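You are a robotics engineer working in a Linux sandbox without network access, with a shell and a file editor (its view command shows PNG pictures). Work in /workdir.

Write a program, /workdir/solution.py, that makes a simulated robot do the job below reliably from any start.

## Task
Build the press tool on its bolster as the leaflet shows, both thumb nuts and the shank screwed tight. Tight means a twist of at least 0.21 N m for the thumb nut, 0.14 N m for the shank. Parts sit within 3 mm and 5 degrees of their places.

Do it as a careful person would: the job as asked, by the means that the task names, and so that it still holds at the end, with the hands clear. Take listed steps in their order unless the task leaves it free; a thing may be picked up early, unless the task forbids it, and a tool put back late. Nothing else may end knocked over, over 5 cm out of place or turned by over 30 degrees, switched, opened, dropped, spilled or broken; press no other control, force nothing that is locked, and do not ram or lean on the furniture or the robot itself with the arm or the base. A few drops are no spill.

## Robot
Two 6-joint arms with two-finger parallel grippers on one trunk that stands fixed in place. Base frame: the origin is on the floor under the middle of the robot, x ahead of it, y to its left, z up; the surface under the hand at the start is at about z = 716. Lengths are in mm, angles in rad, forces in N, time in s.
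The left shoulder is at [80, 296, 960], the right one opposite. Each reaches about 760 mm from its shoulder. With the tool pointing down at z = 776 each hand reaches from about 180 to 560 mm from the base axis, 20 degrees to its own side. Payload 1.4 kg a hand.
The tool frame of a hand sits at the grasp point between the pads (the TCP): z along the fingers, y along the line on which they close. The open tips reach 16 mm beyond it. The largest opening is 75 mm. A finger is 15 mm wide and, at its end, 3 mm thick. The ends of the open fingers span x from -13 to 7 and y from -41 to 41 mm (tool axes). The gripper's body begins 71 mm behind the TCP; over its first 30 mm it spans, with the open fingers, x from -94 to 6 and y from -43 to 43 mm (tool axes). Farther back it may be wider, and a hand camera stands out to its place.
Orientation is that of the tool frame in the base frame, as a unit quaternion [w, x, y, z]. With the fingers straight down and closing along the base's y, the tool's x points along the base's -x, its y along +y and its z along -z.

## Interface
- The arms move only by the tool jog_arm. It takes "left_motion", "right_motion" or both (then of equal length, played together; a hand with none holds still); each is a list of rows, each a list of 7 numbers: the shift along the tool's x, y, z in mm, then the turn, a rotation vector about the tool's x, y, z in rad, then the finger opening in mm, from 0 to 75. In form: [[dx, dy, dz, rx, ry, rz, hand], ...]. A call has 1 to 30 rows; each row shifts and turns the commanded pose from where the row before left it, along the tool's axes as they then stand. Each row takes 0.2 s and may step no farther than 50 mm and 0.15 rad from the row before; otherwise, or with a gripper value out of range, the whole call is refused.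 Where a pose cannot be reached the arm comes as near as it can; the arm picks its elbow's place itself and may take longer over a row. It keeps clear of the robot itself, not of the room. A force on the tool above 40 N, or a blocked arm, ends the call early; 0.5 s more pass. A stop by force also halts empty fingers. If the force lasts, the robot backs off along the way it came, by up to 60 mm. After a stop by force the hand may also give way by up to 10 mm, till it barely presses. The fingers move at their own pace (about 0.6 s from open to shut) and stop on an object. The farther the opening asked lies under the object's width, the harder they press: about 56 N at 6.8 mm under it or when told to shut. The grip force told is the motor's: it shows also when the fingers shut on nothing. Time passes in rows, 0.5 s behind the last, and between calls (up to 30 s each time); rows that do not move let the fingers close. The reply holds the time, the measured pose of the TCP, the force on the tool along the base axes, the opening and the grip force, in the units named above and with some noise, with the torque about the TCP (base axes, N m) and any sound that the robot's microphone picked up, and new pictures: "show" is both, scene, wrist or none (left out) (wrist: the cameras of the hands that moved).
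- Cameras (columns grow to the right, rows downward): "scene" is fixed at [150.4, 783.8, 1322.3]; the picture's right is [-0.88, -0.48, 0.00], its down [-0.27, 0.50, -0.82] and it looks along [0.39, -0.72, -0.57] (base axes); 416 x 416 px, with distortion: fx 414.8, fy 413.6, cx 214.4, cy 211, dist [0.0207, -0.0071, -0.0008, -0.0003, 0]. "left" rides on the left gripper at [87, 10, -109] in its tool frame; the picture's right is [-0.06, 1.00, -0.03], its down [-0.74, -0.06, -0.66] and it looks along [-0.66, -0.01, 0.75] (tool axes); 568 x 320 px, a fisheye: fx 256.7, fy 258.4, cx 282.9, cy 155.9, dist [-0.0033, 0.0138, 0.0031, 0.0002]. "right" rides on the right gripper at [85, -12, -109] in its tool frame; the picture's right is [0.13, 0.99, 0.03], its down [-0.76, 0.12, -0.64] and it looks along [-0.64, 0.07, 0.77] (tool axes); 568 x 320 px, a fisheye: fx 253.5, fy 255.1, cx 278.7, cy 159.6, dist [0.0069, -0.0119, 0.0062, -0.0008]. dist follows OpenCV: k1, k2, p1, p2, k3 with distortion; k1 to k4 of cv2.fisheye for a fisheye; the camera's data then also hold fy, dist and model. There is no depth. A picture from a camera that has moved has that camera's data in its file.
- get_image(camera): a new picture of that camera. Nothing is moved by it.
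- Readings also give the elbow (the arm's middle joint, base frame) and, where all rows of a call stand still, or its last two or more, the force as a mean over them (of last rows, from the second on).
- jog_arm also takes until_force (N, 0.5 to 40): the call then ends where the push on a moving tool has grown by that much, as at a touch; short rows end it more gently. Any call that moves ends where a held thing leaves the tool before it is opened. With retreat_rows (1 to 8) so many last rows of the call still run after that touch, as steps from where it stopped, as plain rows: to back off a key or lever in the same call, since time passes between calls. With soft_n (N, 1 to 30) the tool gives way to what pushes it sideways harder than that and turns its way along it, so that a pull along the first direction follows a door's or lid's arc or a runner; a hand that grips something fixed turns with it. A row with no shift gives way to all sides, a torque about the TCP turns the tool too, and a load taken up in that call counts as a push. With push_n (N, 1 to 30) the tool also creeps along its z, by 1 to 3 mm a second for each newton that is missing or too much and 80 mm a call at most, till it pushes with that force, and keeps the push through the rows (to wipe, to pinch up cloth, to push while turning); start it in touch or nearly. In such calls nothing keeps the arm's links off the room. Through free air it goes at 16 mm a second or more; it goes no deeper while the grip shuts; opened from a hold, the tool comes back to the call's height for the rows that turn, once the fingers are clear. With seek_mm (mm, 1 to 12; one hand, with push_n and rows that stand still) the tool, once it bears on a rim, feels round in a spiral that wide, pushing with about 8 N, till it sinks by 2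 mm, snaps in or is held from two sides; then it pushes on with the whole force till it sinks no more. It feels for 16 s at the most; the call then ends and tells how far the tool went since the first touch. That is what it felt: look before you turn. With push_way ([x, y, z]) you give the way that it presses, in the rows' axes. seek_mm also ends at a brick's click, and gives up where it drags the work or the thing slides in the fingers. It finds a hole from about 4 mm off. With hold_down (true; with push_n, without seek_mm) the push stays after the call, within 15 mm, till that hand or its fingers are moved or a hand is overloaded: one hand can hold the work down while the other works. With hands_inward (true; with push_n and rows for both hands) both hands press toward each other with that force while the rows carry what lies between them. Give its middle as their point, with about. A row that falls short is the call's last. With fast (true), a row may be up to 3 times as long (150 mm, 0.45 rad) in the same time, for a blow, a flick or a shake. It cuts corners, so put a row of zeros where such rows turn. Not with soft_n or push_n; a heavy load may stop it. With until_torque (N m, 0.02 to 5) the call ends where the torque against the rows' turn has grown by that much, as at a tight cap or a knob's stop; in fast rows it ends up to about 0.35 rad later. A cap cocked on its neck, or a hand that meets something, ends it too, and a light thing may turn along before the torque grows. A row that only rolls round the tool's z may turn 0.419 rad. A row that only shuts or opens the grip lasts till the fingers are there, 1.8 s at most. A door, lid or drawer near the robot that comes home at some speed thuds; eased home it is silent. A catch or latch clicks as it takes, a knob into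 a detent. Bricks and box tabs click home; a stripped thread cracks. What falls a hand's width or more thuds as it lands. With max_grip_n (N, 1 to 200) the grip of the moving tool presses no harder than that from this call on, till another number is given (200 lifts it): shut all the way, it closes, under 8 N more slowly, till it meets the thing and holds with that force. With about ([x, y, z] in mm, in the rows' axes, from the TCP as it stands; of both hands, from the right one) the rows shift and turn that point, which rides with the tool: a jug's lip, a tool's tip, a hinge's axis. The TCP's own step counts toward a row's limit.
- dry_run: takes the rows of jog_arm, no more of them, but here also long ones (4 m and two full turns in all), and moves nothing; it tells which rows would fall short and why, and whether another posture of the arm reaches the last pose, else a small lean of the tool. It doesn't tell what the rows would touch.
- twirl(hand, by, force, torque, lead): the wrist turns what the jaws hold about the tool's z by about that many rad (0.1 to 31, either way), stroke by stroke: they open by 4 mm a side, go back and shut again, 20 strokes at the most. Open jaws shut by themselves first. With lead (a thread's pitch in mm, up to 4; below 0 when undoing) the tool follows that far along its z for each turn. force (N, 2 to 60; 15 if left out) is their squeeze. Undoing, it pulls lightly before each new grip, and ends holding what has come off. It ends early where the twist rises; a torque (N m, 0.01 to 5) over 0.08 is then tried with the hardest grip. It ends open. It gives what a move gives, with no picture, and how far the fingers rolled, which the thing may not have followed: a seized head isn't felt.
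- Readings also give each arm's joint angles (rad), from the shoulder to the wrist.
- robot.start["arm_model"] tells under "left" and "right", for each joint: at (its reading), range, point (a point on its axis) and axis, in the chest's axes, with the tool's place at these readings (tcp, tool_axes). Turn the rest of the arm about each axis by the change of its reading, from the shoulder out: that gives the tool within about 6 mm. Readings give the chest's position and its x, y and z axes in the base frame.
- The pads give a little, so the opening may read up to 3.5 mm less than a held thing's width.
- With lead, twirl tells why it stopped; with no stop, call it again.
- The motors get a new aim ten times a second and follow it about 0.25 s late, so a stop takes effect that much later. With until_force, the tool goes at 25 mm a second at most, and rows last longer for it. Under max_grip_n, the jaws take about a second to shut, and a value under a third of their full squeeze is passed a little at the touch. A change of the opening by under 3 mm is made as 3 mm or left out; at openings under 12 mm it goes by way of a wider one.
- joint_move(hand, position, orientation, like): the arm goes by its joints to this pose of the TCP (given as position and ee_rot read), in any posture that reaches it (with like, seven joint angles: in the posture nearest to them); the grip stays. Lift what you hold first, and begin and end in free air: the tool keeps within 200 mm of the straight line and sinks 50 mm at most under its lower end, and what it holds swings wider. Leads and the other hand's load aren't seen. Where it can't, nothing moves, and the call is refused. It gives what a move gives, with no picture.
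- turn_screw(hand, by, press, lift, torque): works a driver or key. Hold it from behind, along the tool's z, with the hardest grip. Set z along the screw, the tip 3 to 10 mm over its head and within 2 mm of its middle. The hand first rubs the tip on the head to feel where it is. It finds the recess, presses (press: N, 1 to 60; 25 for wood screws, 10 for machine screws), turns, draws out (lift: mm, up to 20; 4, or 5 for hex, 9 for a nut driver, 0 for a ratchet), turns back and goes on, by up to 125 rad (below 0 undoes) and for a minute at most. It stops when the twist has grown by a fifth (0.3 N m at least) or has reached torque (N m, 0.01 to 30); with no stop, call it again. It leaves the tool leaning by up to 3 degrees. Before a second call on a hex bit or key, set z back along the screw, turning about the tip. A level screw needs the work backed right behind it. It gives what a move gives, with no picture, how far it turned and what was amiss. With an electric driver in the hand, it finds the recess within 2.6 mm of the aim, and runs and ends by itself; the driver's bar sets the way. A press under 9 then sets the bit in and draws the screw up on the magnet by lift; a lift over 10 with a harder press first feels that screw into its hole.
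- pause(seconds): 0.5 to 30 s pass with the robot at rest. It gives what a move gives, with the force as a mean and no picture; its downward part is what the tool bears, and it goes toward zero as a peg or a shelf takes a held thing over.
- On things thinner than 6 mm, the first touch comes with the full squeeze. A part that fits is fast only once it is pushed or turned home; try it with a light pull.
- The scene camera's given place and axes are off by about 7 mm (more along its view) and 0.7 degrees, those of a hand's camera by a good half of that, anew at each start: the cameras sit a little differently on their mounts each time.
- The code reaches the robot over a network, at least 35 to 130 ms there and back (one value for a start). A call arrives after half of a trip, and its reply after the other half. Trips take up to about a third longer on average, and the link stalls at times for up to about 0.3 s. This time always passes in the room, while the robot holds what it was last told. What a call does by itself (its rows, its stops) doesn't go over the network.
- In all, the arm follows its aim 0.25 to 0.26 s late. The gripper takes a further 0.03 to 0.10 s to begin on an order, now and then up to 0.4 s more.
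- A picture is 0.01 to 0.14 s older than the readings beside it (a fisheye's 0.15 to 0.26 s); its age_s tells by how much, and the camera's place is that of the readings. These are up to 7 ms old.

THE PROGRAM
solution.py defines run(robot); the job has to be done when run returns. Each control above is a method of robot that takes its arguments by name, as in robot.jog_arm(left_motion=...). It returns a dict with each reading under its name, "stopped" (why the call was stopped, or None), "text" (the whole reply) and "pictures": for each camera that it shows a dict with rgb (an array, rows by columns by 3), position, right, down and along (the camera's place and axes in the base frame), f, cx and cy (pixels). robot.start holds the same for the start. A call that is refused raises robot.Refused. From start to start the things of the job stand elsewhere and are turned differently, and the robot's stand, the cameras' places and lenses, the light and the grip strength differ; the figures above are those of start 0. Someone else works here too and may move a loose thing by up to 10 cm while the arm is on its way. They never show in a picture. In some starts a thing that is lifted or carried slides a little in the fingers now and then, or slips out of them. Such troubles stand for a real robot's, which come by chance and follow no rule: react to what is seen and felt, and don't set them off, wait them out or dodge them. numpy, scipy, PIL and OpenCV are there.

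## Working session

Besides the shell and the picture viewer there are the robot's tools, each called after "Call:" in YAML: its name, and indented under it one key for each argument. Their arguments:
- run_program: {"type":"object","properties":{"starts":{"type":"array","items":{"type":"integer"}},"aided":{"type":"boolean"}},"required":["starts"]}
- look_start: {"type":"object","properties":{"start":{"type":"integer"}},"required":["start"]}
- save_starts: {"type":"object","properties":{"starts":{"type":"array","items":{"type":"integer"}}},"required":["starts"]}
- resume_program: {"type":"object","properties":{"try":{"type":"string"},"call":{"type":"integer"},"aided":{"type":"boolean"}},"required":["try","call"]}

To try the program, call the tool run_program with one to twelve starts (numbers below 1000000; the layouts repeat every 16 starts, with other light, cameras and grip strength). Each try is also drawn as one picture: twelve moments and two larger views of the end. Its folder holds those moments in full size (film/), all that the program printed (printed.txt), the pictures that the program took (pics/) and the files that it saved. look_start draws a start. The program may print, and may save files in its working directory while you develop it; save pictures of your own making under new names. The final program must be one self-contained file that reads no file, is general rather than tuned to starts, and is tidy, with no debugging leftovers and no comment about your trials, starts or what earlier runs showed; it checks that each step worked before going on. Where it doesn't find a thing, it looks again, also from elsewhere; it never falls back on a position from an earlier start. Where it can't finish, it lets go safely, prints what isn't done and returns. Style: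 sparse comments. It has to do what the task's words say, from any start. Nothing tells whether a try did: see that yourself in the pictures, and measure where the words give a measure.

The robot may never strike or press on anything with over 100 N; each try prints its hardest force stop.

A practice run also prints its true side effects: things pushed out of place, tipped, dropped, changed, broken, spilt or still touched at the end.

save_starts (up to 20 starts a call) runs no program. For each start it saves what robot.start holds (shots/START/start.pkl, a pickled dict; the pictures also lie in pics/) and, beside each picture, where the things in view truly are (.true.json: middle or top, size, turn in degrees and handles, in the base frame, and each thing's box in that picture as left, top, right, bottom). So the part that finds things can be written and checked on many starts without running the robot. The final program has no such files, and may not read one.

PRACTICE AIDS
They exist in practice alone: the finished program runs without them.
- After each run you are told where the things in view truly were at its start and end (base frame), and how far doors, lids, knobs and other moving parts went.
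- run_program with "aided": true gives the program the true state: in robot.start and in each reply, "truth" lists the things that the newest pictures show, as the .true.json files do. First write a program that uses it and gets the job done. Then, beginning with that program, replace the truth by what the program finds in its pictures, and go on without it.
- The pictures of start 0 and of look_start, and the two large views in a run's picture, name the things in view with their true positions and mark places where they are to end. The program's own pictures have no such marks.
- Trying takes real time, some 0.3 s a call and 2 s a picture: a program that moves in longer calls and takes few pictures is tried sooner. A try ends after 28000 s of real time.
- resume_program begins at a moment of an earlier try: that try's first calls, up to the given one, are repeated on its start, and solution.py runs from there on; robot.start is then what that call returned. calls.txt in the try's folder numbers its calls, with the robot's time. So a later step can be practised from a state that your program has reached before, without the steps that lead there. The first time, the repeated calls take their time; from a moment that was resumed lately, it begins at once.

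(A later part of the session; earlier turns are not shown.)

```bash
cd /workdir && cat src/h_plan.py
```

```text
# ---------------------------------------------------------------- planning

PAD = np.array([-1.5, 0, TIP - 7])
TIPS = np.array(FINGER[0][:4])
TRUNK_CORNER, SHOULDER_POST = np.array([148, 423, 128]), np.array([43, 290])
PITCHES = np.radians(np.arange(-174, 181, 6))
GRASP_AXES = np.array([[tool_axes(turn, pitch) for turn in np.arange(24) * np.pi / 12] for pitch in PITCHES])
FLIP = rot(np.pi * Y)


def trunk_room(arm, q):
    """How far an arm stays outside the berth that the robot gives its own body."""
    balls = arm.balls(q)
    post = np.column_stack([norm((balls - arm.base)[:, :2]), balls[:, 2]]) - SHOULDER_POST
    gaps = np.minimum(norm((balls * [1, arm.sign, 1] - TRUNK_CORNER).clip(0)), norm(post.clip(0)))
    return (gaps - BALL_RADII)[len(LINK_BALLS):].min() - arm.berths["body"]


def apart(arm, q, other_q):
    """How far an arm stays outside the berth that the robot gives the other."""
    gaps = norm(arm.balls(q)[:, None] - arm.partner.balls(other_q)) - BALL_RADII - BALL_RADII[:, None]
    return gaps.min() - arm.berths["other arm"]


def clearance(bench, arm, T, gap, part=None, pose=None):
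    """How far the hand at T stays from the parts, the leaflet and the trunk.

    The fingers may go down to the bench and onto the given part, which is taken to be at pose.
    """
    near = [p.skin for p in bench.parts if p is not part and norm(p.centre - T[:3, 3]) < 330]
    points = carry(inv(T), np.vstack(near + [-1e3 * Z]))
    own = points[:0] if part is None else carry(inv(T) @ pose, part.shape.skin)
    room = trunk_room(arm, arm.postures(T))
    for k, solid in enumerate(arm.hand(gap) + arm.camera):
        spare = 0 if k in (0, 3) else 3
        close = points if k in (0, 1, 3, 4) else np.vstack([points, own])
        close = close[norm(close - solid.centre) < solid.radius + 30]
        outer = carry(T, solid.points)
        room = min(room, solid.distance(close).min(initial=30) - spare, outer[:, 2].min() - spare if spare else 30,
                   bench.leaflet.distance(outer).min() - 3)
    return room


def travel_room(bench, arm, q):
    """How far the hand and what it holds stay from everything around."""
    T = arm.true_pose(q)
    rooms = [carry(T, TIP * Z)[2], clearance(bench, arm, T, max(arm.gap, arm.opening), arm.held, T @ arm.grasp)]
    if arm.held:
        held = arm.held.at(T @ arm.grasp)
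        rooms += [held.skin[:, 2].min(), bench.leaflet.distance(held.skin).min()]
        rooms += [held.gap_to(p) for p in bench.parts if p is not arm.held]
    return min(rooms)


def raised(arm, q, height):
    """Joint angles with the tool lifted to a height, and drawn in if it has to be."""
    T = arm.true_pose(q)
    inward = unit((arm.base - T[:3, 3]) * [1, 1, 0])
    for back in range(0, 150, 5):
        up = q + arm.postures(nudged(T, max(0, height - T[2, 3]) * Z + back * inward)) - arm.postures(T)
        if up[2] > min(q[2], 0.6) - 0.01:
            break
    return up.clip(arm.limits[0] + 0.04, arm.limits[1] - 0.04)


def route(bench, arm, goal):
    """The lowest free way to the goal's joint angles: up, across, slowing, and down."""
    low, high = sorted([arm.pose[2, 3], arm.true_pose(goal)[2, 3]])
    allowance = 16 - min(0, apart(arm, arm.q, arm.partner.q))
    best = 3, None
    for level in np.arange(low, high + 190, 20):
        up, down = ([raised(arm, q, z) for z in np.arange(level, arm.true_pose(q)[2, 3] + 1, -25)] + [q] for q in (arm.q, goal))
        length = abs((down[0] - up[0]) * [500, 330, 330, 200, 200, 130]).max() + 1
        across = np.linspace(up[0], down[0], int(length / 16) + 2)
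        room = allowance + min(apart(arm, q, arm.partner.q) for q in [*up, *across[::2], *down])
        for q in across[::-1]:
            room = min(room, travel_room(bench, arm, q)) if room > best[0] else room
        if room > best[0]:
            slowing = [down[0] + (up[0] - down[0]) * left / length for left in (26, 8) if length > 2 * left]
            best = room + 0.5, up[-2::-1] + up[:-1][:1] + slowing + down
            note("  route", level - low, level - high, room)
        if room > 15:
            break
    if best[1] is None:
        raise Trouble("there is no free way")
    return best[1]


def lookout(bench, arm, part, work):
    """A tool pose from which an arm sees, from the side, the part that the other holds; work lists that one's postures."""
    worker, hand, foot = arm.partner, arm.partner.pose, part.T[:3, 3]
    solids = [s.at(hand) for s in worker.hand(worker.gap) + worker.camera]
    solids += [s for p in bench.parts if p is not part and norm(p.centre - foot) < 300 for s in p.solids]
    marks = np.vstack([part.skin[part.shape.skin[:, 2] < 15] - down * Z for down in (0, 12)])
    costs, poses = [], []
    for turn, slope in itertools.product(np.linspace(-1.2, 1.2, 17), (0.35, 0.5, 0.7)):
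        bearing = heading(foot - arm.base) + turn
        way = rot(bearing * Z) @ rot(slope * Y) @ X
        hidden = np.any([solid.hides(foot - 220 * way, marks) for solid in solids], 0).mean()
        for distance, aside, tilt in itertools.product((175, 200, 230, 270, 330), (-0.7, -0.5, 0.5, 0.7), (0.8, 1.05)):
            R = tool_axes(bearing + aside, tilt - slope)
            poses.append(frame(foot - distance * way - R @ arm.mount[:3, 3], R))
            costs.append(distance / 100 + 4 * hidden - 2.5 * min(abs(way @ hand[:3, 1]), 0.75) + abs(aside) + 0.3 * abs(turn))
    postures = arm.postures(np.array(poses))
    for berth, k in itertools.product((8, 0), np.argsort(costs)):
        if (arm.leeway(postures[k]) > 0.12 and min(apart(arm, postures[k], q) for q in work) > berth
                and poses[k][2, 3] > 45 and clearance(bench, arm, poses[k], 0) > 20
                and min(apart(arm, q, worker.q) for q in np.linspace(arm.q, postures[k], 12)[1:]) > 0):
            note("  lookout", berth, costs[k], min(costs), poses[k][:3, 3], (poses[k] @ arm.mount)[:3, 3] - foot)
            return poses[k]


class Seat:
    """A pose for a part, on the bench or on a body of other parts.

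    mouths are the heights above it at which the part has to find an opening;
    from the height slack it slides home by itself; force is the most that it is pushed with;
    stir tells that it has to shove loose plates into line on its way.
    """

    def __init__(self, pose, body=(), mouths=(), slack=0.0, force=4.0, stir=False, cost=0.0):
        self.pose, self.body, self.mouths, self.slack = pose, body, mouths, slack
        self.force, self.stir, self.cost = force, stir, cost

    @property
    def T(self):
        return self.body[0].T @ self.pose if self.body else self.pose

    def holds(self, part):
        miss = inv(self.T) @ part.T
        return norm(miss[:2, 3]) < 3 and -12 < miss[2, 3] < 2.6 and miss[2, 2] > 0.99


def pinches(axes, spots):
    """Tool poses with these axes that have the pads at the spots, or as low as the bench allows."""
    poses = np.tile(np.eye(4), (*axes.shape[:2], 1, 1))
    poses[..., :3, :3], poses[..., :3, 3] = axes, spots - axes @ PAD
    poses[..., 2, 3] = np.maximum(poses[..., 2, 3], 1.3 - (axes[..., 2, :] @ TIPS.T).min(-1))
    return poses


def square_grasps(shape, T):
    """Tool poses for a part at T, by the hand's pitch against the part and its turn about the part's axis."""
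    bottom, top = shape.rounds[0, 3:] if shape.round else shape.blocks[0, 2:]
    axes = GRASP_AXES if shape.round and abs(T[2, 2]) > 0.8 else GRASP_AXES[:, ::12]
    end = np.where(np.cos(PITCHES) > -0.01, 1, -1)[:, None]
    overhang = (end[..., None] * axes[..., 2, :] @ (PAD - TIPS).T).max(-1)
    depth = np.minimum(min(0.42 * (top - bottom), 30), top - bottom - 1.5 - overhang)
    return pinches(T[:3, :3] @ axes, carry(T, (np.where(end > 0, top, bottom) - end * depth)[..., None] * Z))


def rough_grasps(shape, T):
    """Tool poses that take a plate or a lying part aslant or by its ends: only good for moving it on the bench."""
    yaws = heading(T[:3, 2 * shape.round]) + np.array((-0.55, -0.3, 0.3, 0.55) + (1.2, 1.57, 1.94) * shape.round)
    axes = np.array([[tool_axes(yaw + turn, tilt) for turn in (0, np.pi)] for yaw in yaws for tilt in np.linspace(-0.9, 0.9, 13)])
    middle = carry(T, (shape.height if shape.round else shape.blocks[0, 3]) / 2 * Z)
    return pinches(axes.reshape(-1, 2 - shape.round, 3, 3), middle)


def span(shape, tool):
    """How wide a part is between the fingers of a tool that has this pose against it."""
    points = carry(inv(tool), shape.skin)
    between = FINGERS[1][0].distance(points * [1, 0, 1]) < 1
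    return 2 * abs(points[between, 1]).max(initial=shape.width / 2)


Stop = namedtuple("Stop", "arm part seat square tool opening lift")


class Station:
    """What it costs each arm to hold a part at a seat, for each of the square or the rough grasps."""

    def __init__(self, bench, arms, part, seat, square=True):
        self.bench, self.arms, self.part, self.seat, self.square = bench, arms, part, seat, square
        self.poses = (square_grasps if square else rough_grasps)(part.shape, seat.T)
        tilt = np.arccos(-self.poses[..., 2, 2].clip(-1, 1))
        costs = []
        for arm in arms:
            q = arm.postures(self.poses)
            lifted = arm.postures(frame(max(28, 14 + max(seat.mouths, default=0)) * Z) @ self.poses)
            leeway = np.minimum(arm.leeway(q), arm.leeway(lifted))
            eyes = (self.poses @ arm.mount)[..., :3, 3]
            mouth = carry(seat.T, (max(seat.mouths, default=0) + 2) * Z)
            blind = np.any([solid.hides(mouth, eyes) for p in seat.body for solid in p.solids], 0)
            cost = (0.5 * tilt + (1 + 2 * bool(seat.mouths)) * tilt ** 2 + 1.5 * blind
                    + 3 * (0.3 - leeway).clip(0) + 1.5 * (1.25 - q[..., 2]).clip(0)
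                    + 0.05 * abs(q[..., 5]) + 0.5 * (-self.poses[..., 2, 0]).clip(None, 0) ** 2)
            low = (self.poses[..., 2, :3] @ np.vstack([s.points for s in arm.housing + arm.camera]).T).min(-1)
            costs.append(np.where((leeway > 0.06) & (low + self.poses[..., 2, 3] > 4), cost + seat.cost, np.inf))
        self.by_turn = np.array(costs)
        self.costs = self.by_turn.min(-1)
        self.checked = {}

    def check(self, k, grasp):
        """Settles the cost for one arm and grasp, with the room that the hand has."""
        arm, part, best, choice = self.arms[k], self.part, np.inf, None
        for turn in np.argsort(self.by_turn[k, grasp]):
            tool = inv(self.seat.T) @ self.poses[grasp, turn]
            width = span(part.shape, tool)
            for opening, lift in itertools.product(np.minimum([width + 16, width + 9], 75), {0, self.seat.slack}):
                cost = self.by_turn[k, grasp, turn] + 0.043 * (width + 16 - opening) + 0.6 * (lift > 0)
                if cost < best and opening > width + 6:
                    T = nudged(self.seat.T, lift * Z)
                    room = min(clearance(self.bench, arm, T @ tool, gap, part, T) for gap in (opening, width))
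                    cost += 0.12 * max(0, 8 - room) + 0.6 * max(0, 3 - room) if room > 1 else np.inf
                    if cost < best:
                        best, choice = cost, Stop(arm, part, self.seat, self.square, tool, opening, lift)
        self.costs[k, grasp], self.checked[k, grasp] = best, choice

    def as_held(self):
        """If a hand has the part already, leaves only the grasp that it has."""
        for k, arm in enumerate(self.arms):
            if arm.held is self.part:
                use = k, abs(wrap(PITCHES - np.arctan2(-arm.grasp[0, 2], -arm.grasp[2, 2]))).argmin()
                self.costs[:] = np.inf
                self.costs[use], self.checked[use] = 0.0, None
        return self


def cheapest_way(stations, sources, limit=40.0):
    """The first two stops on the best way from one of the first stations to the last, if there is one."""
    while True:
        costs = np.array([station.costs.ravel() for station in stations])
        legs = costs[:, None] + costs + 2.0
        total, before, _ = dijkstra(legs.min(-1), indices=range(sources), min_only=True, return_predecessors=True)
        if total[-1] > limit:
            return []
        way, grasps = [len(stations) - 1], stations[0].costs.shape[1]
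        while way[0] >= sources:
            way.insert(0, before[way[0]])
        uses = [(stations[n], divmod(legs[a, b].argmin(), grasps)) for a, b in zip(way, way[1:]) for n in (a, b)]
        if all(use in station.checked for station, use in uses):
            note("  way", total[-1], [(s.seat.T[:3, 3].round(), u[0], round(np.degrees(PITCHES[u[1]])) if s.square else "r%d" % u[1], round(s.costs[u], 2)) for s, u in uses])
            return [station.checked[use] for station, use in uses[:2]]
        for station, use in uses:
            if use not in station.checked:
                station.check(*use)


def relays(bench, part):
    """Seats where a part can wait for another grip: free patches of bench, and its hole in the rack."""
    taken = (bench.margin < 45) | (bench.leaflet.distance(CELLS) < 40) | (CELLS[..., 0] < 190)
    for solid in (solid for other in bench.parts if other is not part for solid in other.solids):
        hull = cv2.convexHull(((solid.points - CELLS[0, 0]) / CELL)[:, [1, 0]].round().astype(np.int32))
        taken = cv2.fillConvexPoly(taken.astype(np.uint8), hull, 1) > 0
    free = (ndimage.distance_transform_edt(~taken) * CELL).clip(0, 45)
    shape, seats = part.shape, []
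    for rest in shape.rests[:1 + (shape.round and part.T[2, 2] < 0.8)]:
        on_end = shape.round and rest[2, 2] > 0.8
        wobbly = on_end and shape.height > 3 * shape.rounds[:, 2].min()
        for yaw in np.arange(0, 0.1 if on_end else np.pi * (1 + shape.round), np.pi / 6):
            T = frame(R=rot(yaw * Z)) @ rest
            footprint = np.zeros((71, 71), np.uint8)
            footprint[tuple((carry(T, shape.skin)[:, :2] / CELL + 35).round().astype(int).T)] = 1
            room = cv2.erode(free.astype(np.float32), footprint)
            for y in (-260, -110, 0, 110, 260):
                cell = np.unravel_index(np.argmax(room - 0.15 * norm(CELLS - [330, y, 0]) - 99 * (room < 14)), room.shape)
                if room[cell] >= 14:
                    seats.append(Seat(frame(CELLS[cell]) @ T, cost=0.5 * wobbly + 0.01 * (45 - room[cell])))
    for rack in bench.named("rack") * shape.round:
        for x, y, diameter, floor, top in rack.shape.bores:
            *_, width, _, length = shape.rounds[-1]
            depth = min(length, top - floor)
            seat = Seat(frame([x, y, top - depth]), [rack], [depth])
            if 1 < diameter - width < 3 and all(norm((p.centre - seat.T[:3, 3])[:2]) > 15 for p in bench.parts):
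                seats.append(seat)
    return seats


def plan(bench, arms, part, goal):
    """Where to take a part, and where to put it next, on its way to the goal."""
    station = partial(Station, bench, arms, part)
    sources, last = [station(Seat(part.T)).as_held()], station(goal)
    if len(part.solids) == 1 and part.T[2, 2] < 0.8 and not any(arm.held for arm in arms):
        sources.append(station(Seat(part.T @ frame(part.shape.height * Z, FLIP))))
    return (cheapest_way(sources + [last], len(sources), 6.0)
            or cheapest_way(sources + [station(seat) for seat in relays(bench, part)] + [last], len(sources)))


def plan_aside(bench, arms, part, square=True):
    """Where to take a part, and where to leave it handy."""
    seats = [seat for seat in relays(bench, part) if square or abs(seat.T[2, 2] - part.T[2, 2]) < 0.5]
    stations = [Station(bench, arms, part, seat, square) for seat in seats + [Seat(part.T)]]
    stations[-1].as_held()
    return seats and cheapest_way(stations, len(seats))[::-1]


def next_moves(bench, arms, part, goal):
    """Moves that get a part nearer to its goal, the best first; a neighbour may have to make way."""
    neighbours = sorted((p for p in bench.parts if p is not part and bench.loose(p)), key=part.gap_to)
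    for other in neighbours:
        if other.lying and part.gap_to(other) < 1.5:
            yield plan_aside(bench, arms, other) or plan_aside(bench, arms, other, square=False)
    yield plan(bench, arms, part, goal)
    for other in [part] + [p for p in neighbours if part.gap_to(p) < 60]:
        yield plan_aside(bench, arms, other)
        if other.lying or not other.shape.round:
            yield plan_aside(bench, arms, other, square=False)
```

```bash
cd /workdir && cat src/i_hand.py
```

```text
# ---------------------------------------------------------------- handling a part

SLIPS = corners(np.arange(-8, 8.1), [0], np.arange(-7, 7.1))
AIMS = corners(*[np.arange(-4, 4.1, 0.2)] * 2, [0]).reshape(41, 41, 3)
WIGGLE = np.array([12, 20, 16, 22, 22, 18]) * 1e-3
STEEL = 77e-6  # N / mm^3


class Lost(Trouble):
    """A part is not where it was thought to be."""

    def __init__(self, part):
        super().__init__(f"the {part.name} is not where it was")
        self.part = part


class Hold:
    """A part in an arm's fingers. It may slide and pitch between the pads, so both cameras watch it."""

    def __init__(self, bench, arm):
        self.bench, self.arm, self.part = bench, arm, arm.held
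        self.spin = np.eye(4)

    def track(self, shots, hint=0.0):
        """Finds the part between the pads; hint is how much lower than thought a touch suggests it to be."""
        part, others = self.part, [p for p in self.bench.parts if p is not self.part]
        tool, G = shots[0].tool, self.arm.grasp
        part.put(tool @ frame(G[:3, 3] * [1, 0, 1], tool_axes(0, np.arctan2(-G[0, 2], -G[2, 2])).T))
        down = -tool[2, :3] * [1, 0, 1]
        slips = SLIPS + (hint / 2 * down).round()
        surprises = slips - 0.75 * np.outer((slips @ down).clip(*sorted((0, hint))), down)
        pad, shifts = tool @ frame(PAD), slips @ tool[:3, :3].T
        lever = norm(carry(inv(pad), part.skin)[:, ::2]).max()
        pitches = np.arange(-int(0.4 * lever), int(0.4 * lever) + 1) / lever
        turns = [nudged(np.eye(4), turn=pitch * tool[:3, 1], about=pad[:3, 3]) for pitch in pitches]
        depth = 1.0 if shots[1:] else 0.01
        odds = -np.log1p(norm(surprises / [1, 1, depth ** 3]) ** 2) - 1.5 * np.log1p((pitches[:, None] / 0.02) ** 2)
        for shot, lines in zip(shots, (part.rims, part.outline)):
            points, tangents = lines(shot, others)
            plain = shot.without_edges([p.outline(shot, self.bench.parts) for p in others if p.gap_to(part) < 40])
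            odds += [plain.agreement(carry(T, points), tangents @ T[:3, :3].T, shifts) for T in turns]
            odds -= len(points) * (0.015 * norm(surprises) + 0.008 * lever * abs(pitches)[:, None])
        i, j = np.unravel_index(odds.argmax(), odds.shape)
        part.put(frame(shifts[j]) @ turns[i] @ part.T)
        spread = [0.2 + 0.5 * depth, 0.3, 0.7 * depth, 0.004, (0.1 + 0.6 * depth) / lever, 0.008 * (not part.shape.round)]
        fit = fit_pose([part], shots, others, spread, pad, (2, 1.5, 1.2))
        self.arm.grasp = inv(tool) @ part.T
        note("  track", slips[j, ::2], round(pitches[i] * 1e3), fit[0][:6] * [1, 1, 1, 1e3, 1e3, 1e3], fit[2])

    def check(self):
        if self.arm.slipped:
            raise Trouble(f"the {self.part.name} slipped from the fingers")

    def foot(self, seat):
        """Where the part is against its seat."""
        return (self.arm.pose @ self.arm.grasp)[:3, 3] - seat.T[:3, 3]

    def height(self, seat):
        """How far the part's highest end is above its seat."""
        ends = np.outer([-1, 1], np.max(self.part.shape.bores[:, 0], initial=0) * X)
        return carry(inv(seat.T) @ self.arm.pose @ self.arm.grasp, ends)[:, 2].max()

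    def tool(self, seat, shift):
        return nudged(seat.T @ self.spin, shift) @ inv(self.arm.grasp)

    def sight(self, seat, hint=0.0):
        self.check()
        shots = watch(self.bench, self.arm, seat.body)
        self.track(shots, hint)
        note("  SIGHT", self.foot(seat), offset(seat.T @ self.spin, self.arm.pose @ self.arm.grasp)[3:] * 1e3)
        dump("sight", (shots, self.bench.parts, self.part, seat))

    def put(self, stop):
        arm, seat = self.arm, stop.seat
        foot, top = self.foot(seat), max(seat.mouths, default=0)
        engaged = norm(foot[:2]) < 3.5 and foot[2] < top - 1.5
        wanted = inv(seat.T) @ arm.pose if engaged else stop.tool
        across = (wanted @ arm.grasp)[:3, 1]
        self.spin = frame(R=rot((heading(across) - np.pi / 2 if self.part.shape.round else np.pi * (across[1] < 0)) * Z))
        if not engaged:
            withdraw(arm, 30)
            travel(self.bench, arm, self.tool(seat, (top + 14) * Z))
            look(self.bench, arm)
        self.check()
        if seat.mouths:
            post = lookout(self.bench, arm.partner, self.part, [arm.q, arm.postures(self.tool(seat, 0 * Z))])
            if post is not None:
                arm.partner.opening = 0
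                travel(self.bench, arm.partner, post)
                look(self.bench, arm.partner)
            self.insert(seat, stop.lift)
            self.part.put(nudged(seat.T, max(0, self.foot(seat)[2]) * (stop.lift == 0) * Z))
        else:
            arm.reach(self.tool(seat, 4 * Z), (3, 3, 2.5))
            self.lower(seat, 0, seat.force)
            self.part.put(nudged(seat.T, self.foot(seat) * [1, 1, 0]))
        self.check()
        release(arm, min(stop.opening, arm.gap + 12))

    def insert(self, seat, goal):
        """Brings the part down to a height over its seat, backing off and starting afresh where it jams."""
        self.sight(seat)
        for force, back in [(6, 0), (12, 0), (18, 3), (18, 3), (18, max(seat.mouths) + 8)] * 2:
            for mouth in seat.mouths:
                if self.height(seat) > mouth - 1.5:
                    self.enter(seat, mouth)
            height = self.lower(seat, goal, min(force, seat.force))
            if height > goal + 1.2:
                self.sight(seat, min((height - level for level in (0, *seat.mouths)), key=abs).clip(-7, 7))
            if self.height(seat) < goal + (1.2 if force < seat.force else 2.4):
                return
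            if back:
                withdraw(self.arm, back if back < 8 else back - height)
        raise Trouble(f"the {self.part.name} jams")

    def enter(self, seat, mouth):
        """Pecks at the likeliest spot that is left until the part drops into the opening."""
        odds = (1 + norm(AIMS / 0.8) ** 2) ** -2
        for attempt in range(12):
            aim = AIMS.reshape(-1, 3)[blur(odds, 2.5).argmax()]
            if self.arm.reach(self.tool(seat, aim + mouth * Z), (2, 2, 2), above=6, tries=4) > 6:
                withdraw(self.arm, 15)
                raise Trouble(f"something is in the {self.part.name}'s way")
            self.sight(seat)
            self.arm.reach(self.tool(seat, aim + mouth * Z), (0.5, 0.5, 3.5), above=5.5, tries=4,
                           turn=0.03 if self.part.shape.round else 0.004)
            self.arm.dip(self.foot(seat)[2] - mouth, 2.5)
            foot = self.foot(seat) - mouth * Z
            self.sight(seat, max(foot[2], 0))
            if -2 < self.height(seat) - mouth < -0.5:
                self.lower(seat, mouth - 4, 4)
                self.sight(seat)
            note("PECK", self.part.name, attempt, aim[:2], foot, self.foot(seat)[:2], self.height(seat) - mouth)
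            if self.height(seat) < mouth - 2:
                return
            odds *= 1 - 0.6 * np.exp(-(norm(AIMS - foot * [1, 1, 0]) / 0.9) ** 2)
        raise Trouble(f"the {self.part.name} does not go in")

    def lower(self, seat, goal, most):
        """Guides the part down to a height over its seat, pressing and wiggling where it sticks."""
        arm, force = self.arm, 0.0
        height = self.foot(seat)[2]
        while height > goal:
            path = arm.line(self.tool(seat, height * Z), self.tool(seat, max(goal - 2, height - (8 if force else 20)) * Z), 2.5)
            way = np.tanh((path[-1] - arm.solve(self.tool(seat, height * Z))) / 0.003)
            path += path[-1:] * (1 if not force else 14 if seat.stir else 5)
            beats = np.arange(len(path))[::-1, None] * (force > 0)
            stir = np.sin(2.6 * (beats // 2) + [0, np.pi / 2, 0]) * [1, 1, 0] * (beats > 1) * (force / 2 + 2)
            push = (stir - force / 2 * Z if seat.stir else -force * Z) @ arm.rates()[:3] / STIFFNESS
            push = push / max(1, abs(push).max() / 0.3) + WIGGLE * np.sin(beats * [1.6, 1.9, 1.4, 1.5, 1.3, 1.7])
            arm.send([q + arm.lead(q, way) + extra for q, extra in zip(path, push)])
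            before, height = height, self.foot(seat)[2]
            note("  lower", force, self.foot(seat), offset(seat.T @ self.spin, arm.pose @ arm.grasp)[3:] * 1e3, felt(arm)[0])
            if before - height < (1.5 if force else 4):
                if force >= most or force and height < goal + 1.2:
                    break
                force = min(force + 6, most)
        return height


def look(bench, arm, slack=1.0):
    """A registered picture; it is taken again if the arm seems to have crept."""
    for _ in range(2):
        shot = arm.shoot()
        if arm.held:
            arm.held.put(shot.tool @ arm.grasp)
        if norm(bench.register(shot, slack).wobble / WOBBLE) < 8:
            break
        note("!! again", shot.wobble / WOBBLE)
        arm.send([], 3)
    if arm.held:
        arm.held.put(shot.tool @ arm.grasp)
    return shot


def watch(bench, arm, body):
    """Pictures of a body of parts, lined up with its first, from an arm and from the other unless that is parked."""
    shots = [look(bench, viewer, 1.5) for viewer in [arm] + [arm.partner] * (not arm.partner.parked)]
    base, whole = body[0], bench.group(body[0])
    shares = [bench.align(shot, whole, 1.5 * WOBBLE) for shot in shots]
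    if max(shares) < 0.45 and bench.settle(whole, shots, 16) < 0.4:
        raise Lost(whole[0])
    if base is not whole[0]:
        before = base.T
        fit = fit_pose([base], shots, bench.parts, [0.7, 0.7, 0.3, 0.002, 0.002, 0.008])
        move_all([p for p in whole if p.centre[2] > before[2, 3] - 1 and p is not base], base.T @ inv(before))
        note("  base", fit[0][:6] * [1, 1, 1, 1e3, 1e3, 1e3], fit[2])
    return [shot for shot in shots if bench.align(shot, [base], WOBBLE) > 0.45 or shot.arm is arm]


def height_left(bench, arm, part, seat, least):
    """Looks how far a part that was let go still stands above its seat; least is how clearly it has to show."""
    expected = (part.T - seat.T)[2, 3]
    shots = watch(bench, arm, seat.body)
    plains = [shot.without_edges([p.outline(shot, bench.parts) for p in seat.body if p is not part]) for shot in shots]
    heights = np.arange(-2, max(seat.mouths) + 1.5, 0.5)
    merits = -2.5 * np.log1p(((heights - expected) / 1.5) ** 2)
    for (k, height), view in itertools.product(enumerate(heights), plains):
        part.put(nudged(seat.T, height * Z))
        merits[k] += view.agreement(*part.rims(view, bench.parts), np.zeros((1, 3)))[0]
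        merits[k] += 15 * part.tint(view, bench.parts) * (part.colour not in ("grey", "gold"))
    height = heights[merits.argmax()]
    part.put(nudged(seat.T, height * Z))
    fit = fit_pose([part], shots, bench.parts, [0.5, 0.5, 0.5, 0.004, 0.004, 0.006], reaches=(2, 1.5, 1.2))
    note("SEEN", part.name, expected, height, max(merits), max(merits[abs(heights - height) > 2.5]), best_shift([part], plains, bench.parts, 0.5, 0.5)[0], offset(seat.T, part.T)[:3], fit[2])
    dump("seen", (shots, bench.parts, part, seat))
    if best_shift([part], plains, bench.parts, 0.5, 0.5)[0] < least:
        raise Lost(part)
    return (part.T - seat.T)[2, 3]


def travel(bench, arm, T):
    """Takes the tool to T. Where room is short there, it lines up above before it comes down."""
    arm.bias[:] = 0
    goal = arm.solve(T)
    lifted = (raised(arm, goal, T[2, 3] + z) for z in range(0, 100, 8))
    above = next((q for q in lifted if travel_room(bench, arm, q) > 11), goal)
    start = arm.true_pose(above)
    arm.follow(route(bench, arm, above))
    arm.sync()
    if start[2, 3] > T[2, 3] + 4:
        note("  lined up", start[2, 3] - T[2, 3])
        look(bench, arm)
        arm.reach(start, (2, 2, 5), tries=3, turn=0.03)
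        arm.follow(arm.line(start, T, 6))


def park(bench, arm):
    if not arm.parked:
        travel(bench, arm, arm.parking)


def make_room(bench, arm):
    """Parks the other arm; this one goes first if it is in the way."""
    try:
        park(bench, arm.partner)
    except Trouble:
        arm.partner.sync()
        park(bench, arm)
        park(bench, arm.partner)


def withdraw(arm, height):
    arm.follow([raised(arm, arm.q, arm.pose[2, 3] + z) for z in np.linspace(0, height, int(height / 7) + 2)[1:]], 1)


def release(arm, opening):
    covered = arm.held.skin[:, 2].max() - carry(arm.pose, TIP * Z)[2] if arm.held else 30
    arm.load = 0.0
    arm.ease()
    arm.grip(opening)
    arm.held, arm.grasp = None, np.eye(4)
    withdraw(arm, 14 + max(0, covered))


def confirm(bench, part, shot):
    """Updates a part's place from a close picture, or raises Lost."""
    before, (radius, least) = part.T, (4, 0.08) if part.shape.round else (12, 0.35)
    if len(shot.knots) < 5:
        bench.align(shot, bench.group(part), [2, 2, 1.5, 0, 0, 0])
    share = bench.settle(bench.group(part), [shot], radius)
    evidence = bench.evidence(part, [shot])
    note("  confirm", offset(before, part.T)[[0, 1, 5]] * [1, 1, 1e3], share, evidence)
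    dump("confirm", (shot, bench.parts, part))
    if evidence is not None and min(evidence, share - 0.2) < least * 0.5 ** bench.doubts(part):
        raise Lost(part)


def pick(bench, stop):
    arm, part = stop.arm, stop.part
    part.put(stop.seat.T)
    hover = (14 + max(0, part.solids[0].points[:, 2].max() - carry(part.T @ stop.tool, TIP * Z)[2])) * Z
    make_room(bench, arm)
    arm.opening = stop.opening
    travel(bench, arm, nudged(part.T @ stop.tool, hover))
    confirm(bench, part, look(bench, arm))
    T = part.T @ stop.tool
    arm.reach(nudged(T, hover - 4 * Z), (2.5, 2.5, 5), tries=3, turn=0.03)
    arm.follow(arm.line(nudged(T, hover - 4 * Z), nudged(T, 5 * Z), 6))
    arm.reach(T, (1.4, 1.4, 1.0), turn=0.03)
    arm.grip(0)
    note("GRIP", part.name, arm.gap - part.shape.width, offset(T, arm.pose)[:3])
    if not part.shape.width - 2.5 < arm.gap < (span(part.shape, stop.tool) + 1.2 if stop.square else 75):
        release(arm, max(arm.gap + 8, stop.opening))
        raise Lost(part)
    shot = look(bench, arm)
    if not stop.square:
        bench.settle([part], [shot], 8, np.linspace(-0.6, 0.6, 25))
    arm.held, arm.grasp, arm.load = part, inv(shot.tool) @ part.T, STEEL * part.shape.volume
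    if stop.square:
        Hold(bench, arm).track([shot])
    dump("grip", (shot, bench.parts, part))
```

```bash
cd /workdir && cat src/j_screw.py src/k_job.py src/z_dev.py
```

```text
# ---------------------------------------------------------------- screwing

class Screwing:
    """Turns a part on the thread that it stands on, in strokes of the hand about the part's axis."""

    def __init__(self, bench, arms, part, start, thread):
        self.bench, self.part, self.thread = bench, part, thread
        self.length, self.opening = thread.length * bench.size, part.shape.width + 12
        self.seat = Seat(start.pose @ frame(-self.length * Z), start.body, [self.length + max(start.mouths)])
        self.height = (part.T - self.seat.T)[2, 3]
        sweeps = [(self.sweep(arm, poses), arm, pitch) for arm in arms
                  for pitch, poses in zip(PITCHES, square_grasps(part.shape, self.seat.T)) if 0.15 < pitch < 0.9]
        self.tools, self.arm, _ = max(sweeps, key=lambda sweep: len(sweep[0]) - 12 * sweep[2] - 99 * (len(sweep[0]) < 3))
        note("SWEEP", len(self.tools), self.arm.side, _)
        if len(self.tools) < 3:
            raise Failure(f"no hand can turn the {part.name}")

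    def sweep(self, arm, poses):
        """The longest clockwise run of the tool poses round the part that the arm can go through."""
        free = [arm.leeway(q) > 0.25 and abs(q[5]) < 1.6
                and clearance(self.bench, arm, T, self.opening, self.part, self.seat.T) > 1
                for q, T in zip(arm.postures(poses), poses)]
        runs = [list(run) for ok, run in itertools.groupby(range(23, -25, -1), free.__getitem__) if ok]
        return inv(self.seat.T) @ poses[max(runs, key=len, default=[])]

    def pose(self, tool, above=0.0):
        return nudged(self.seat.T, (max(self.height, 0) + above) * Z) @ tool

    def measure(self):
        self.height = height_left(self.bench, self.arm, self.part, self.seat, 0.12)

    def approach(self):
        arm, first = self.arm, self.tools[0]
        make_room(self.bench, arm)
        arm.opening = self.opening
        travel(self.bench, arm, self.pose(first, 40))
        self.measure()
        arm.reach(self.pose(first, 35), (2.5, 2.5, 5), tries=3, turn=0.1)
        arm.follow(arm.line(self.pose(first, 35), self.pose(first, 2), 6))

    def run_down(self, goal):
        """Screws the part on until it stands that high above its seat, or sits on it."""
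        advance, squeeze = self.thread.pitch * self.bench.size * (len(self.tools) - 1) / 24, 12
        self.approach()
        while self.height > goal + advance / 2:
            before, count = self.height, int(min(self.height - goal, 2.7) / advance + 0.5)
            for _ in range(count):
                self.stroke(self.tools, squeeze, 3.0 * (self.height > self.length - 2))
                self.height -= advance
            self.part.put(nudged(self.seat.T, (before + self.height) / 2 * Z))
            self.measure()
            if before - self.height < 0.3 * count * advance:
                if self.height < 2:
                    break
                if squeeze > 30:
                    raise Trouble(f"the {self.part.name} does not take the thread")
                squeeze += 8
                self.stroke(self.tools[::-1], squeeze, 3.0)
        withdraw(self.arm, 40)

    def path(self, tools):
        """Opens the hand and brings it to the first of these poses; returns the joint angles for all."""
        path = [self.arm.solve(self.pose(tool)) for tool in tools]
        nearest = norm(np.array(path) - self.arm.q).argmin()
        if nearest or self.arm.opening == 0:
            self.arm.opening = self.opening
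            self.arm.follow(path[:max(nearest, 1)][::-1], wait=1, fast=True)
            self.arm.sync()
        self.arm.reach(self.pose(tools[0]), (3, 3, 2), tries=3, turn=0.15)
        return path

    def let_go(self):
        arm, gap = self.arm, self.arm.gap
        arm.load = 0.0
        arm.ease()
        self.path(self.tools)
        if gap < self.part.shape.width - 4:
            raise Trouble(f"the fingers missed the {self.part.name}")

    def stroke(self, tools, squeeze, push):
        """One turn of the hand with a light grip, which slips once the part is home."""
        arm, path = self.arm, self.path(tools)
        arm.opening, arm.load = 0, -push
        arm.follow(path[1:], wait=1, fast=True, max_grip_n=squeeze)
        note("STROKE", true_of(arm, self.part), self.height, (path[-1] - arm.q) * 1e3, arm.twist, arm.gap, DEV.last[arm.side + "_finger_force"])
        self.let_go()

    def twists(self, tools, opening):
        """Turns the hand in small steps and tells the twist that it feels after each."""
        path = self.path(tools)
        self.arm.grip(opening)
        for a, b in zip(path, path[1:]):
            for q in np.linspace(a, b, 4)[1:]:
                self.arm.follow([q])
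                yield self.arm.twist

    def tighten(self):
        """Turns with the full grip until the twist is well over the one asked, against that of an empty turn."""
        skip, asked = max(0, len(self.tools) - 5) // 2, self.thread.twist
        self.tools = self.tools[skip:skip + 5]
        self.approach()
        idle, reached = ndimage.median_filter(list(self.twists(self.tools, self.opening)), 3, mode="mirror"), 0.0
        note("IDLE", (idle * 100).round())
        for _ in range(14):
            felt, before = [0.0, 0.0], reached
            for twist, friction in zip(self.twists(self.tools, 0), idle):
                felt.append(twist - friction)
                reached = max(np.mean(felt[-3:]), np.mean(felt[-2:]) - 0.04, felt[-1] - 0.15)
                if reached > asked + 0.13:
                    break
            note("TIGHT", self.part.name, true_of(self.arm, self.part), (np.array(felt[2:]) * 100).round(), self.arm.gap, DEV.last[self.arm.side + "_finger_force"])
            self.let_go()
            if reached > asked + 0.13 or asked + 0.05 < reached < before + 0.03:
                withdraw(self.arm, 40)
                return
        raise Trouble(f"the {self.part.name} does not get tight")


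# ---------------------------------------------------------------- the job

# Tool poses of the left hand for the survey: x, y, z, yaw, tilt, side lean. The right hand mirrors them.
SURVEY = [(250, 420, 165, 0.3, -0.5, 0), (260, 230, 165, -0.2, -0.5, 0.15), (270, 40, 155, -0.1, -0.45, -0.1),
          (390, 0, 155, -1.4, -0.05, 0.1), (470, 70, 155, 0.4, 0, -0.1), (400, 170, 180, -0.4, -0.2, 0),
          (390, 330, 155, 0.9, -0.2, 0.2), (270, 560, 160, 1.0, -0.3, 0), (380, 480, 165, 0, -0.2, -0.1),
          (480, 520, 160, 0.7, 0.2, 0), (510, 400, 155, -0.7, -0.05, 0), (520, 220, 155, 0.1, 0.1, 0.1),
          (470, 50, 160, -0.5, 0.15, 0), (380, 120, 160, 0.8, 0, 0)]

# The leaflet's steps: the plate that gives the place, places along it, levels of the seat and of the openings,
# free slide, push, whether to stir, and the thread (length, pitch, twist in N m) that takes it on from there.
Thread = namedtuple("Thread", "length pitch twist")
Step = namedtuple("Step", "name base places level mouths slack force stir thread", defaults=[False, None])
STEPS = [Step("dowel", "bolster", (-DOWEL_X, DOWEL_X), 4, [22], 0, 18),
         Step("die plate", "bolster", (0,), 22, [62], 0, 18),
         Step("spacer", "bolster", (-DOWEL_X, DOWEL_X), 36, [62], 12, 12),
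         Step("stripper plate", "bolster", (0,), 46, [62], 0, 18),
         Step("pillar", "bolster", (-PILLAR_X, PILLAR_X), 4, [22], 0, 18),
         Step("spring", "bolster", (-PILLAR_X, PILLAR_X), 22, [104], 20, 6),
         Step("bush", "bolster", (-PILLAR_X, PILLAR_X), 66, [104], 15, 18),
         Step("punch plate", "bolster", (0,), 72, [104, 88], 0, 18),
         Step("thin punch", "punch plate", (-PUNCH_X, PUNCH_X), -24, [14], 0, 12, True),
         Step("thick punch", "punch plate", (0,), -24, [14], 0, 12, True),
         Step("head plate", "punch plate", (0,), 24, [48], 0, 18),
         Step("thumb nut", "punch plate", (-DOWEL_X, DOWEL_X), 43.5, [48], 0, 6, thread=Thread(7.5, 1.25, 0.21)),
         Step("shank", "head plate", (0,), 8, [12], 0, 6, thread=Thread(6, 1.5, 0.14))]


class Builder:
    def __init__(self, robot):
        self.arms = [Arm(robot, side) for side in ("left", "right")]
        self.arms[0].partner, self.arms[1].partner = self.arms[::-1]
        self.bench, self.stop, self.snags = None, None, 0
        self.tasks = []
        for step in STEPS:
            self.tasks += [("fit", step, x) for x in step.places]
            self.tasks += [("tighten", step, x) for x in step.places[::-1] + step.places[1:] if step.thread]

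    @property
    def holder(self):
        return next((arm for arm in self.arms if arm.held), None)

    def survey_poses(self, arm, turn=0.0):
        poses = [frame([x, arm.sign * y, z], tool_axes(arm.sign * yaw + turn, tilt, arm.sign * side))
                 for x, y, z, yaw, tilt, side in SURVEY]
        return [T for T in poses if arm.leeway(arm.postures(T)) > 0.03]

    def survey(self):
        """Calibrates both arms and finds the parts."""
        def visit(arm, T, rest):
            try:
                arm.follow([arm.solve(T)], rest)
            except Trouble:
                arm.sync()

        visit(self.arms[1], self.arms[1].parking, 0)
        shots = []
        for arm in self.arms:
            taken, fingers = [], []
            for n, T in enumerate(self.survey_poses(arm)):
                arm.opening = 0
                visit(arm, T, 2)
                taken.append((arm.picture(), arm, arm.q, arm.command - arm.q, 0))
                if n in (1, 5):
                    fingers.append((taken[-1][0], 0))
                    for gap in (75, 35):
                        arm.grip(gap)
                        fingers.append((arm.picture(), arm.gap))
            visit(arm, arm.parking, 0)
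            arm.fit_mount(fingers)
            shots += [Shot(*state) for state in taken]
        self.bench = Bench(shots)
        for least, any_face in ((0.24, False), (0.2, True)):
            self.bench.find(shots, least, any_face)
        self.search("bolster")
        self.bench.built = self.bench.named("bolster")
        note("SURVEY", self.bench.size, self.bench.missing())
        dump("survey", (self, shots))

    def posts(self, near, turn=0.0):
        """(arm, pose) for the free poses of the survey, those with the best view of a place first."""
        def cost(post):
            arm, spots = post[0], carry(inv(post[1]), near + 50 * spokes(6))
            rays = carry(inv(arm.mount), spots)
            hidden = np.any([solid.hides(arm.mount[:3, 3], spots) for solid in arm.hand(0)], 0)
            return np.mean(norm(rays) + 400 * (hidden | (abs(rays[:, :2]) > rays[:, 2:] * [1.4, 0.6]).any(1)))

        free = [(arm, T) for arm in self.arms if not arm.held for T in self.survey_poses(arm, turn)
                if clearance(self.bench, arm, T, 0) > 12]
        return sorted(free, key=cost)

    def tour(self, posts):
        shots = []
        for arm, T in sorted(posts, key=lambda post: (post[0].parked, post[0].side)):
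            make_room(self.bench, arm)
            arm.opening = 0
            try:
                travel(self.bench, arm, T)
                shots.append(look(self.bench, arm))
            except Trouble:
                arm.sync()
        return shots

    def search(self, name):
        """If such a part is missing, looks for it: near where it was last, then all over, then from other sides."""
        bench, shots = self.bench, []
        near = bench.missed[-1].centre * [1, 1, 0] if bench.missed else 450 * X
        for turn, first, last, least in ((0, 0, 4, 0.32), (0, 4, 10, 0.28), (0, 10, None, 0.22), (0.6, 0, None, 0.14)):
            if name in bench.missing():
                shots += self.tour(self.posts(near, turn)[first:last])
                for _, part in bench.candidates(name, [shot.without(bench.parts) for shot in shots], any_face=True)[:1]:
                    shots += self.tour(self.posts(part.centre, -0.5)[:3])
                bench.find(shots, least, any_face=True)
                note("SEARCH", name, near, len(shots), [(p.centre, p.T[2, 2]) for p in bench.named(name)])
                dump("search", (shots, bench))
        if name in bench.missing():
            raise Failure(f"a {name} is nowhere to be seen")

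    def shoved(self, group):
        """Looks whether the rack or the bolster was moved with all that it carries, and follows it."""
        before = group[0].T
        shots = self.tour(self.posts(group[0].centre)[:4])
        if self.bench.settle(group, shots, 112) > 0.55 and norm((group[0].T - before)[:3, 3]) > 3:
            return True
        move_all(group, before @ inv(group[0].T))
        return False

    def move(self, part, goal):
        """Moves the part one leg toward its goal, or what is in its way aside."""
        bench = self.bench
        if not self.holder:
            note("PLAN", part.name, part.centre)
            stops = next(filter(None, next_moves(bench, self.arms, part, goal)), None)
            if not stops:
                raise Failure(f"no hand can bring the {part.name} to its place")
            self.stop, self.snags = stops[1], 0
            pick(bench, stops[0])
        arm = self.holder
        if self.stop.square:
            onward = arm.held.name == part.name and self.snags < 2
            stops = plan(bench, self.arms, arm.held, goal) if onward else plan_aside(bench, self.arms, arm.held)
            self.stop = stops[1] if stops else self.stop
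        Hold(bench, arm).put(self.stop)
        if self.stop.seat is goal:
            height_left(bench, arm, self.stop.part, goal, 0.14)

    def fit(self, step, goal):
        """Works on bringing a part into its seat; True once it has been seen there."""
        bench = self.bench
        self.search(step.name)
        part = min(set(bench.named(step.name)) - set(bench.built), key=lambda p: norm((p.T - goal.T)[:3, 3]))
        if self.holder or not goal.holds(part):
            self.move(part, goal)
            return False
        if step.thread:
            # One nut alone would tip the head plate, so the first stops just short of it.
            last = all(p in bench.built or p is part for p in bench.named(step.name))
            Screwing(bench, self.arms, part, goal, step.thread).run_down(-0.4 if last else 0.3)
        elif part.shape.round:
            part.put(goal.T)
        bench.built.append(part)
        return True

    def tighten(self, step, goal):
        part = min(self.bench.named(step.name), key=lambda p: norm((p.T - goal.T)[:3, 3]))
        Screwing(self.bench, self.arms, part, goal, step.thread).tighten()
        return True

    def recover(self, setback):
        """Frees the hands after a setback, and sees to a part that has gone astray."""
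        bench = self.bench
        self.snags += 1
        for arm in self.arms:
            if not arm.synced:
                arm.send([], 4)
                arm.sync()
            if arm.slipped:
                part, seat = arm.held, self.stop.seat
                part.put(arm.pose @ arm.grasp)
                release(arm, part.shape.width + 9)
                if seat.mouths and norm((part.T - seat.T)[:2, 3]) < 12:
                    height_left(bench, arm, part, seat, 0.2)
                else:
                    bench.forget(part)
            elif not arm.held and arm.opening == 0 and arm.gap > 3:
                release(arm, arm.gap + 12)
        if isinstance(setback, Lost):
            part = setback.part
            if (bench.loose(part) or not self.shoved(bench.group(part))) and part not in bench.built:
                bench.forget(part)
        if self.holder:
            make_room(bench, self.holder)

    def persist(self, action):
        """Repeats an action until it tells that it is done."""
        setback = None
        for _ in range(14):
            try:
                if setback:
                    self.recover(setback)
                    setback = None
                if action():
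                    return
            except (Trouble, ValueError, cv2.error) as trouble:
                note("TROUBLE", trouble, "" if isinstance(trouble, Trouble) else traceback.format_exc())
                print(f"Trying again: {trouble}.")
                setback = trouble
        raise Failure("too many tries came to nothing")

    def build(self):
        while self.tasks:
            action, step, x = self.tasks[0]
            dump("state_" + action + "_" + step.name, self)
            self.persist(partial(getattr(self, action), step, self.seat(step, x)))
            self.tasks.pop(0)
        dump("state_end", self)

    def seat(self, step, x):
        size, body = self.bench.size, sorted(self.bench.built, key=lambda p: p.name != step.base)
        mouths = [(mouth - step.level) * size for mouth in step.mouths]
        return Seat(frame(np.array([x, 0, step.level]) * size), body, mouths, step.slack, step.force, step.stir)

    def retire(self):
        """Lets go of what is held, on the bench if it can, and takes the hands away."""
        with suppress(Trouble):
            self.recover(None)
            if self.holder:
                stops = self.stop.square and plan_aside(self.bench, self.arms, self.holder.held)
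                Hold(self.bench, self.holder).put(stops[1] if stops else self.stop)
        for arm in self.arms * 2:
            with suppress(Trouble):
                if arm.held:
                    release(arm, arm.gap + 12)
                park(self.bench, arm)


def run(robot):
    builder = Builder(robot)
    try:
        builder.survey()
        builder.build()
        print("The press tool is built and screwed tight.")
    except (Failure, Trouble, robot.Refused) as reason:
        left = dict.fromkeys(f"{action} {step.name}" for action, step, _ in builder.tasks)
        print(f"Stopped: {reason}. Not done: {', '.join(left)}.")
    if builder.bench:
        builder.retire()
# ---------------------------------------------------------------- development only
import pickle, sys, types, io, base64, zlib, time, traceback
np.set_printoptions(precision=1, suppress=True, linewidth=200)
DEV = types.SimpleNamespace(calls=0, time=0.0, log=None, replies=[], pics=0, cap=9000, began=time.time())


def note(*a):
    if DEV.log is None:
        DEV.log = open('log.txt', 'w')
    print(f'[{DEV.calls} {DEV.time:.0f}]', *(f'{x:.2f}' if isinstance(x, (float, np.floating)) else x for x in a), file=DEV.log, flush=True)


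class Spy:
    def __init__(self, robot):
        self._r, self.start, self.Refused = robot, robot.start, robot.Refused

    def __getattr__(self, name):
        def call(**k):
            if time.time() - DEV.began > DEV.cap:
                raise RuntimeError('wall cap')
            DEV.calls += 1
            o = getattr(self._r, name)(**k)
            DEV.time = o.get('time', DEV.time)
            DEV.last = o if 'left_position' in o else DEV.last
            DEV.replies.append((DEV.calls, name, k, {a: b for a, b in o.items() if a != 'pictures'}))
            odd = [l for l in o['text'].splitlines() if not l.startswith(('time:', 'left_', 'right_', 'chest', 'left joints allow', 'right joints allow'))]
            if name != 'get_image' and (odd or o.get('stopped')):
                note('!!', name, o.get('stopped'), odd)
            return o
        return call


class Dumper(pickle.Pickler):
    def persistent_id(self, obj):
        if isinstance(obj, Spy):
            return 'robot'
        if isinstance(obj, type) and globals().get(obj.__name__) is obj and obj.__module__ == Solid.__module__:
            return obj.__name__

    def reducer_override(self, obj):
        if isinstance(obj, View):
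            d = {k: v for k, v in obj.__dict__.items() if k not in ('open_pixels', 'colours', 'grain', 'rgb')}
            white = obj.arm.white if hasattr(obj, 'arm') else 1
            d['_png'] = cv2.imencode('.png', (obj.rgb * white).round().clip(0, 255).astype(np.uint8))[1].tobytes(), white
            return object.__new__, (type(obj),), d
        return NotImplemented


def _view_state(self, d):
    png, white = d.pop('_png', (None, None))
    self.__dict__.update(d)
    if png is not None:
        self.rgb = (cv2.imdecode(np.frombuffer(png, np.uint8), 1) / white).astype(np.float32)


View.__setstate__ = _view_state


def dump(name, obj):
    with open(f'{DEV.calls:04d}_{name.replace(" ", "_")}.pkl', 'wb') as f:
        Dumper(f, 4).dump(obj)


def undump(data, robot=None):
    u = pickle.Unpickler(io.BytesIO(data))
    u.persistent_load = lambda k: robot if k == 'robot' else globals()[k]
    return u.load()


def felt(arm):
    return np.array(DEV.last[arm.side + '_ft_force']), np.array(DEV.last[arm.side + '_torque']) * 1e3


final_run = globals().get('run')


def run(robot):
    robot, t = Spy(robot), time.time()
    DEV.last, DEV.began = robot.start, t
    try:
        (globals().get('experiment') or final_run)(robot)
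    except Exception:
        note(traceback.format_exc())
        print("EXC", traceback.format_exc().splitlines()[-1])
    finally:
        note('END wall', time.time() - t)
        pickle.dump(DEV.replies, open('replies.pkl', 'wb'))


def true_of(arm, part):
    if not getattr(DEV, 'aided', 0):
        return ''
    things = arm.robot.get_image(camera=arm.side).get('truth', [])
    things = things if isinstance(things, list) else sum(things.values(), [])
    return [(t['centre'], t['yaw'], t['tilt']) for t in things if part.name in str(t.get('name', t))]
```

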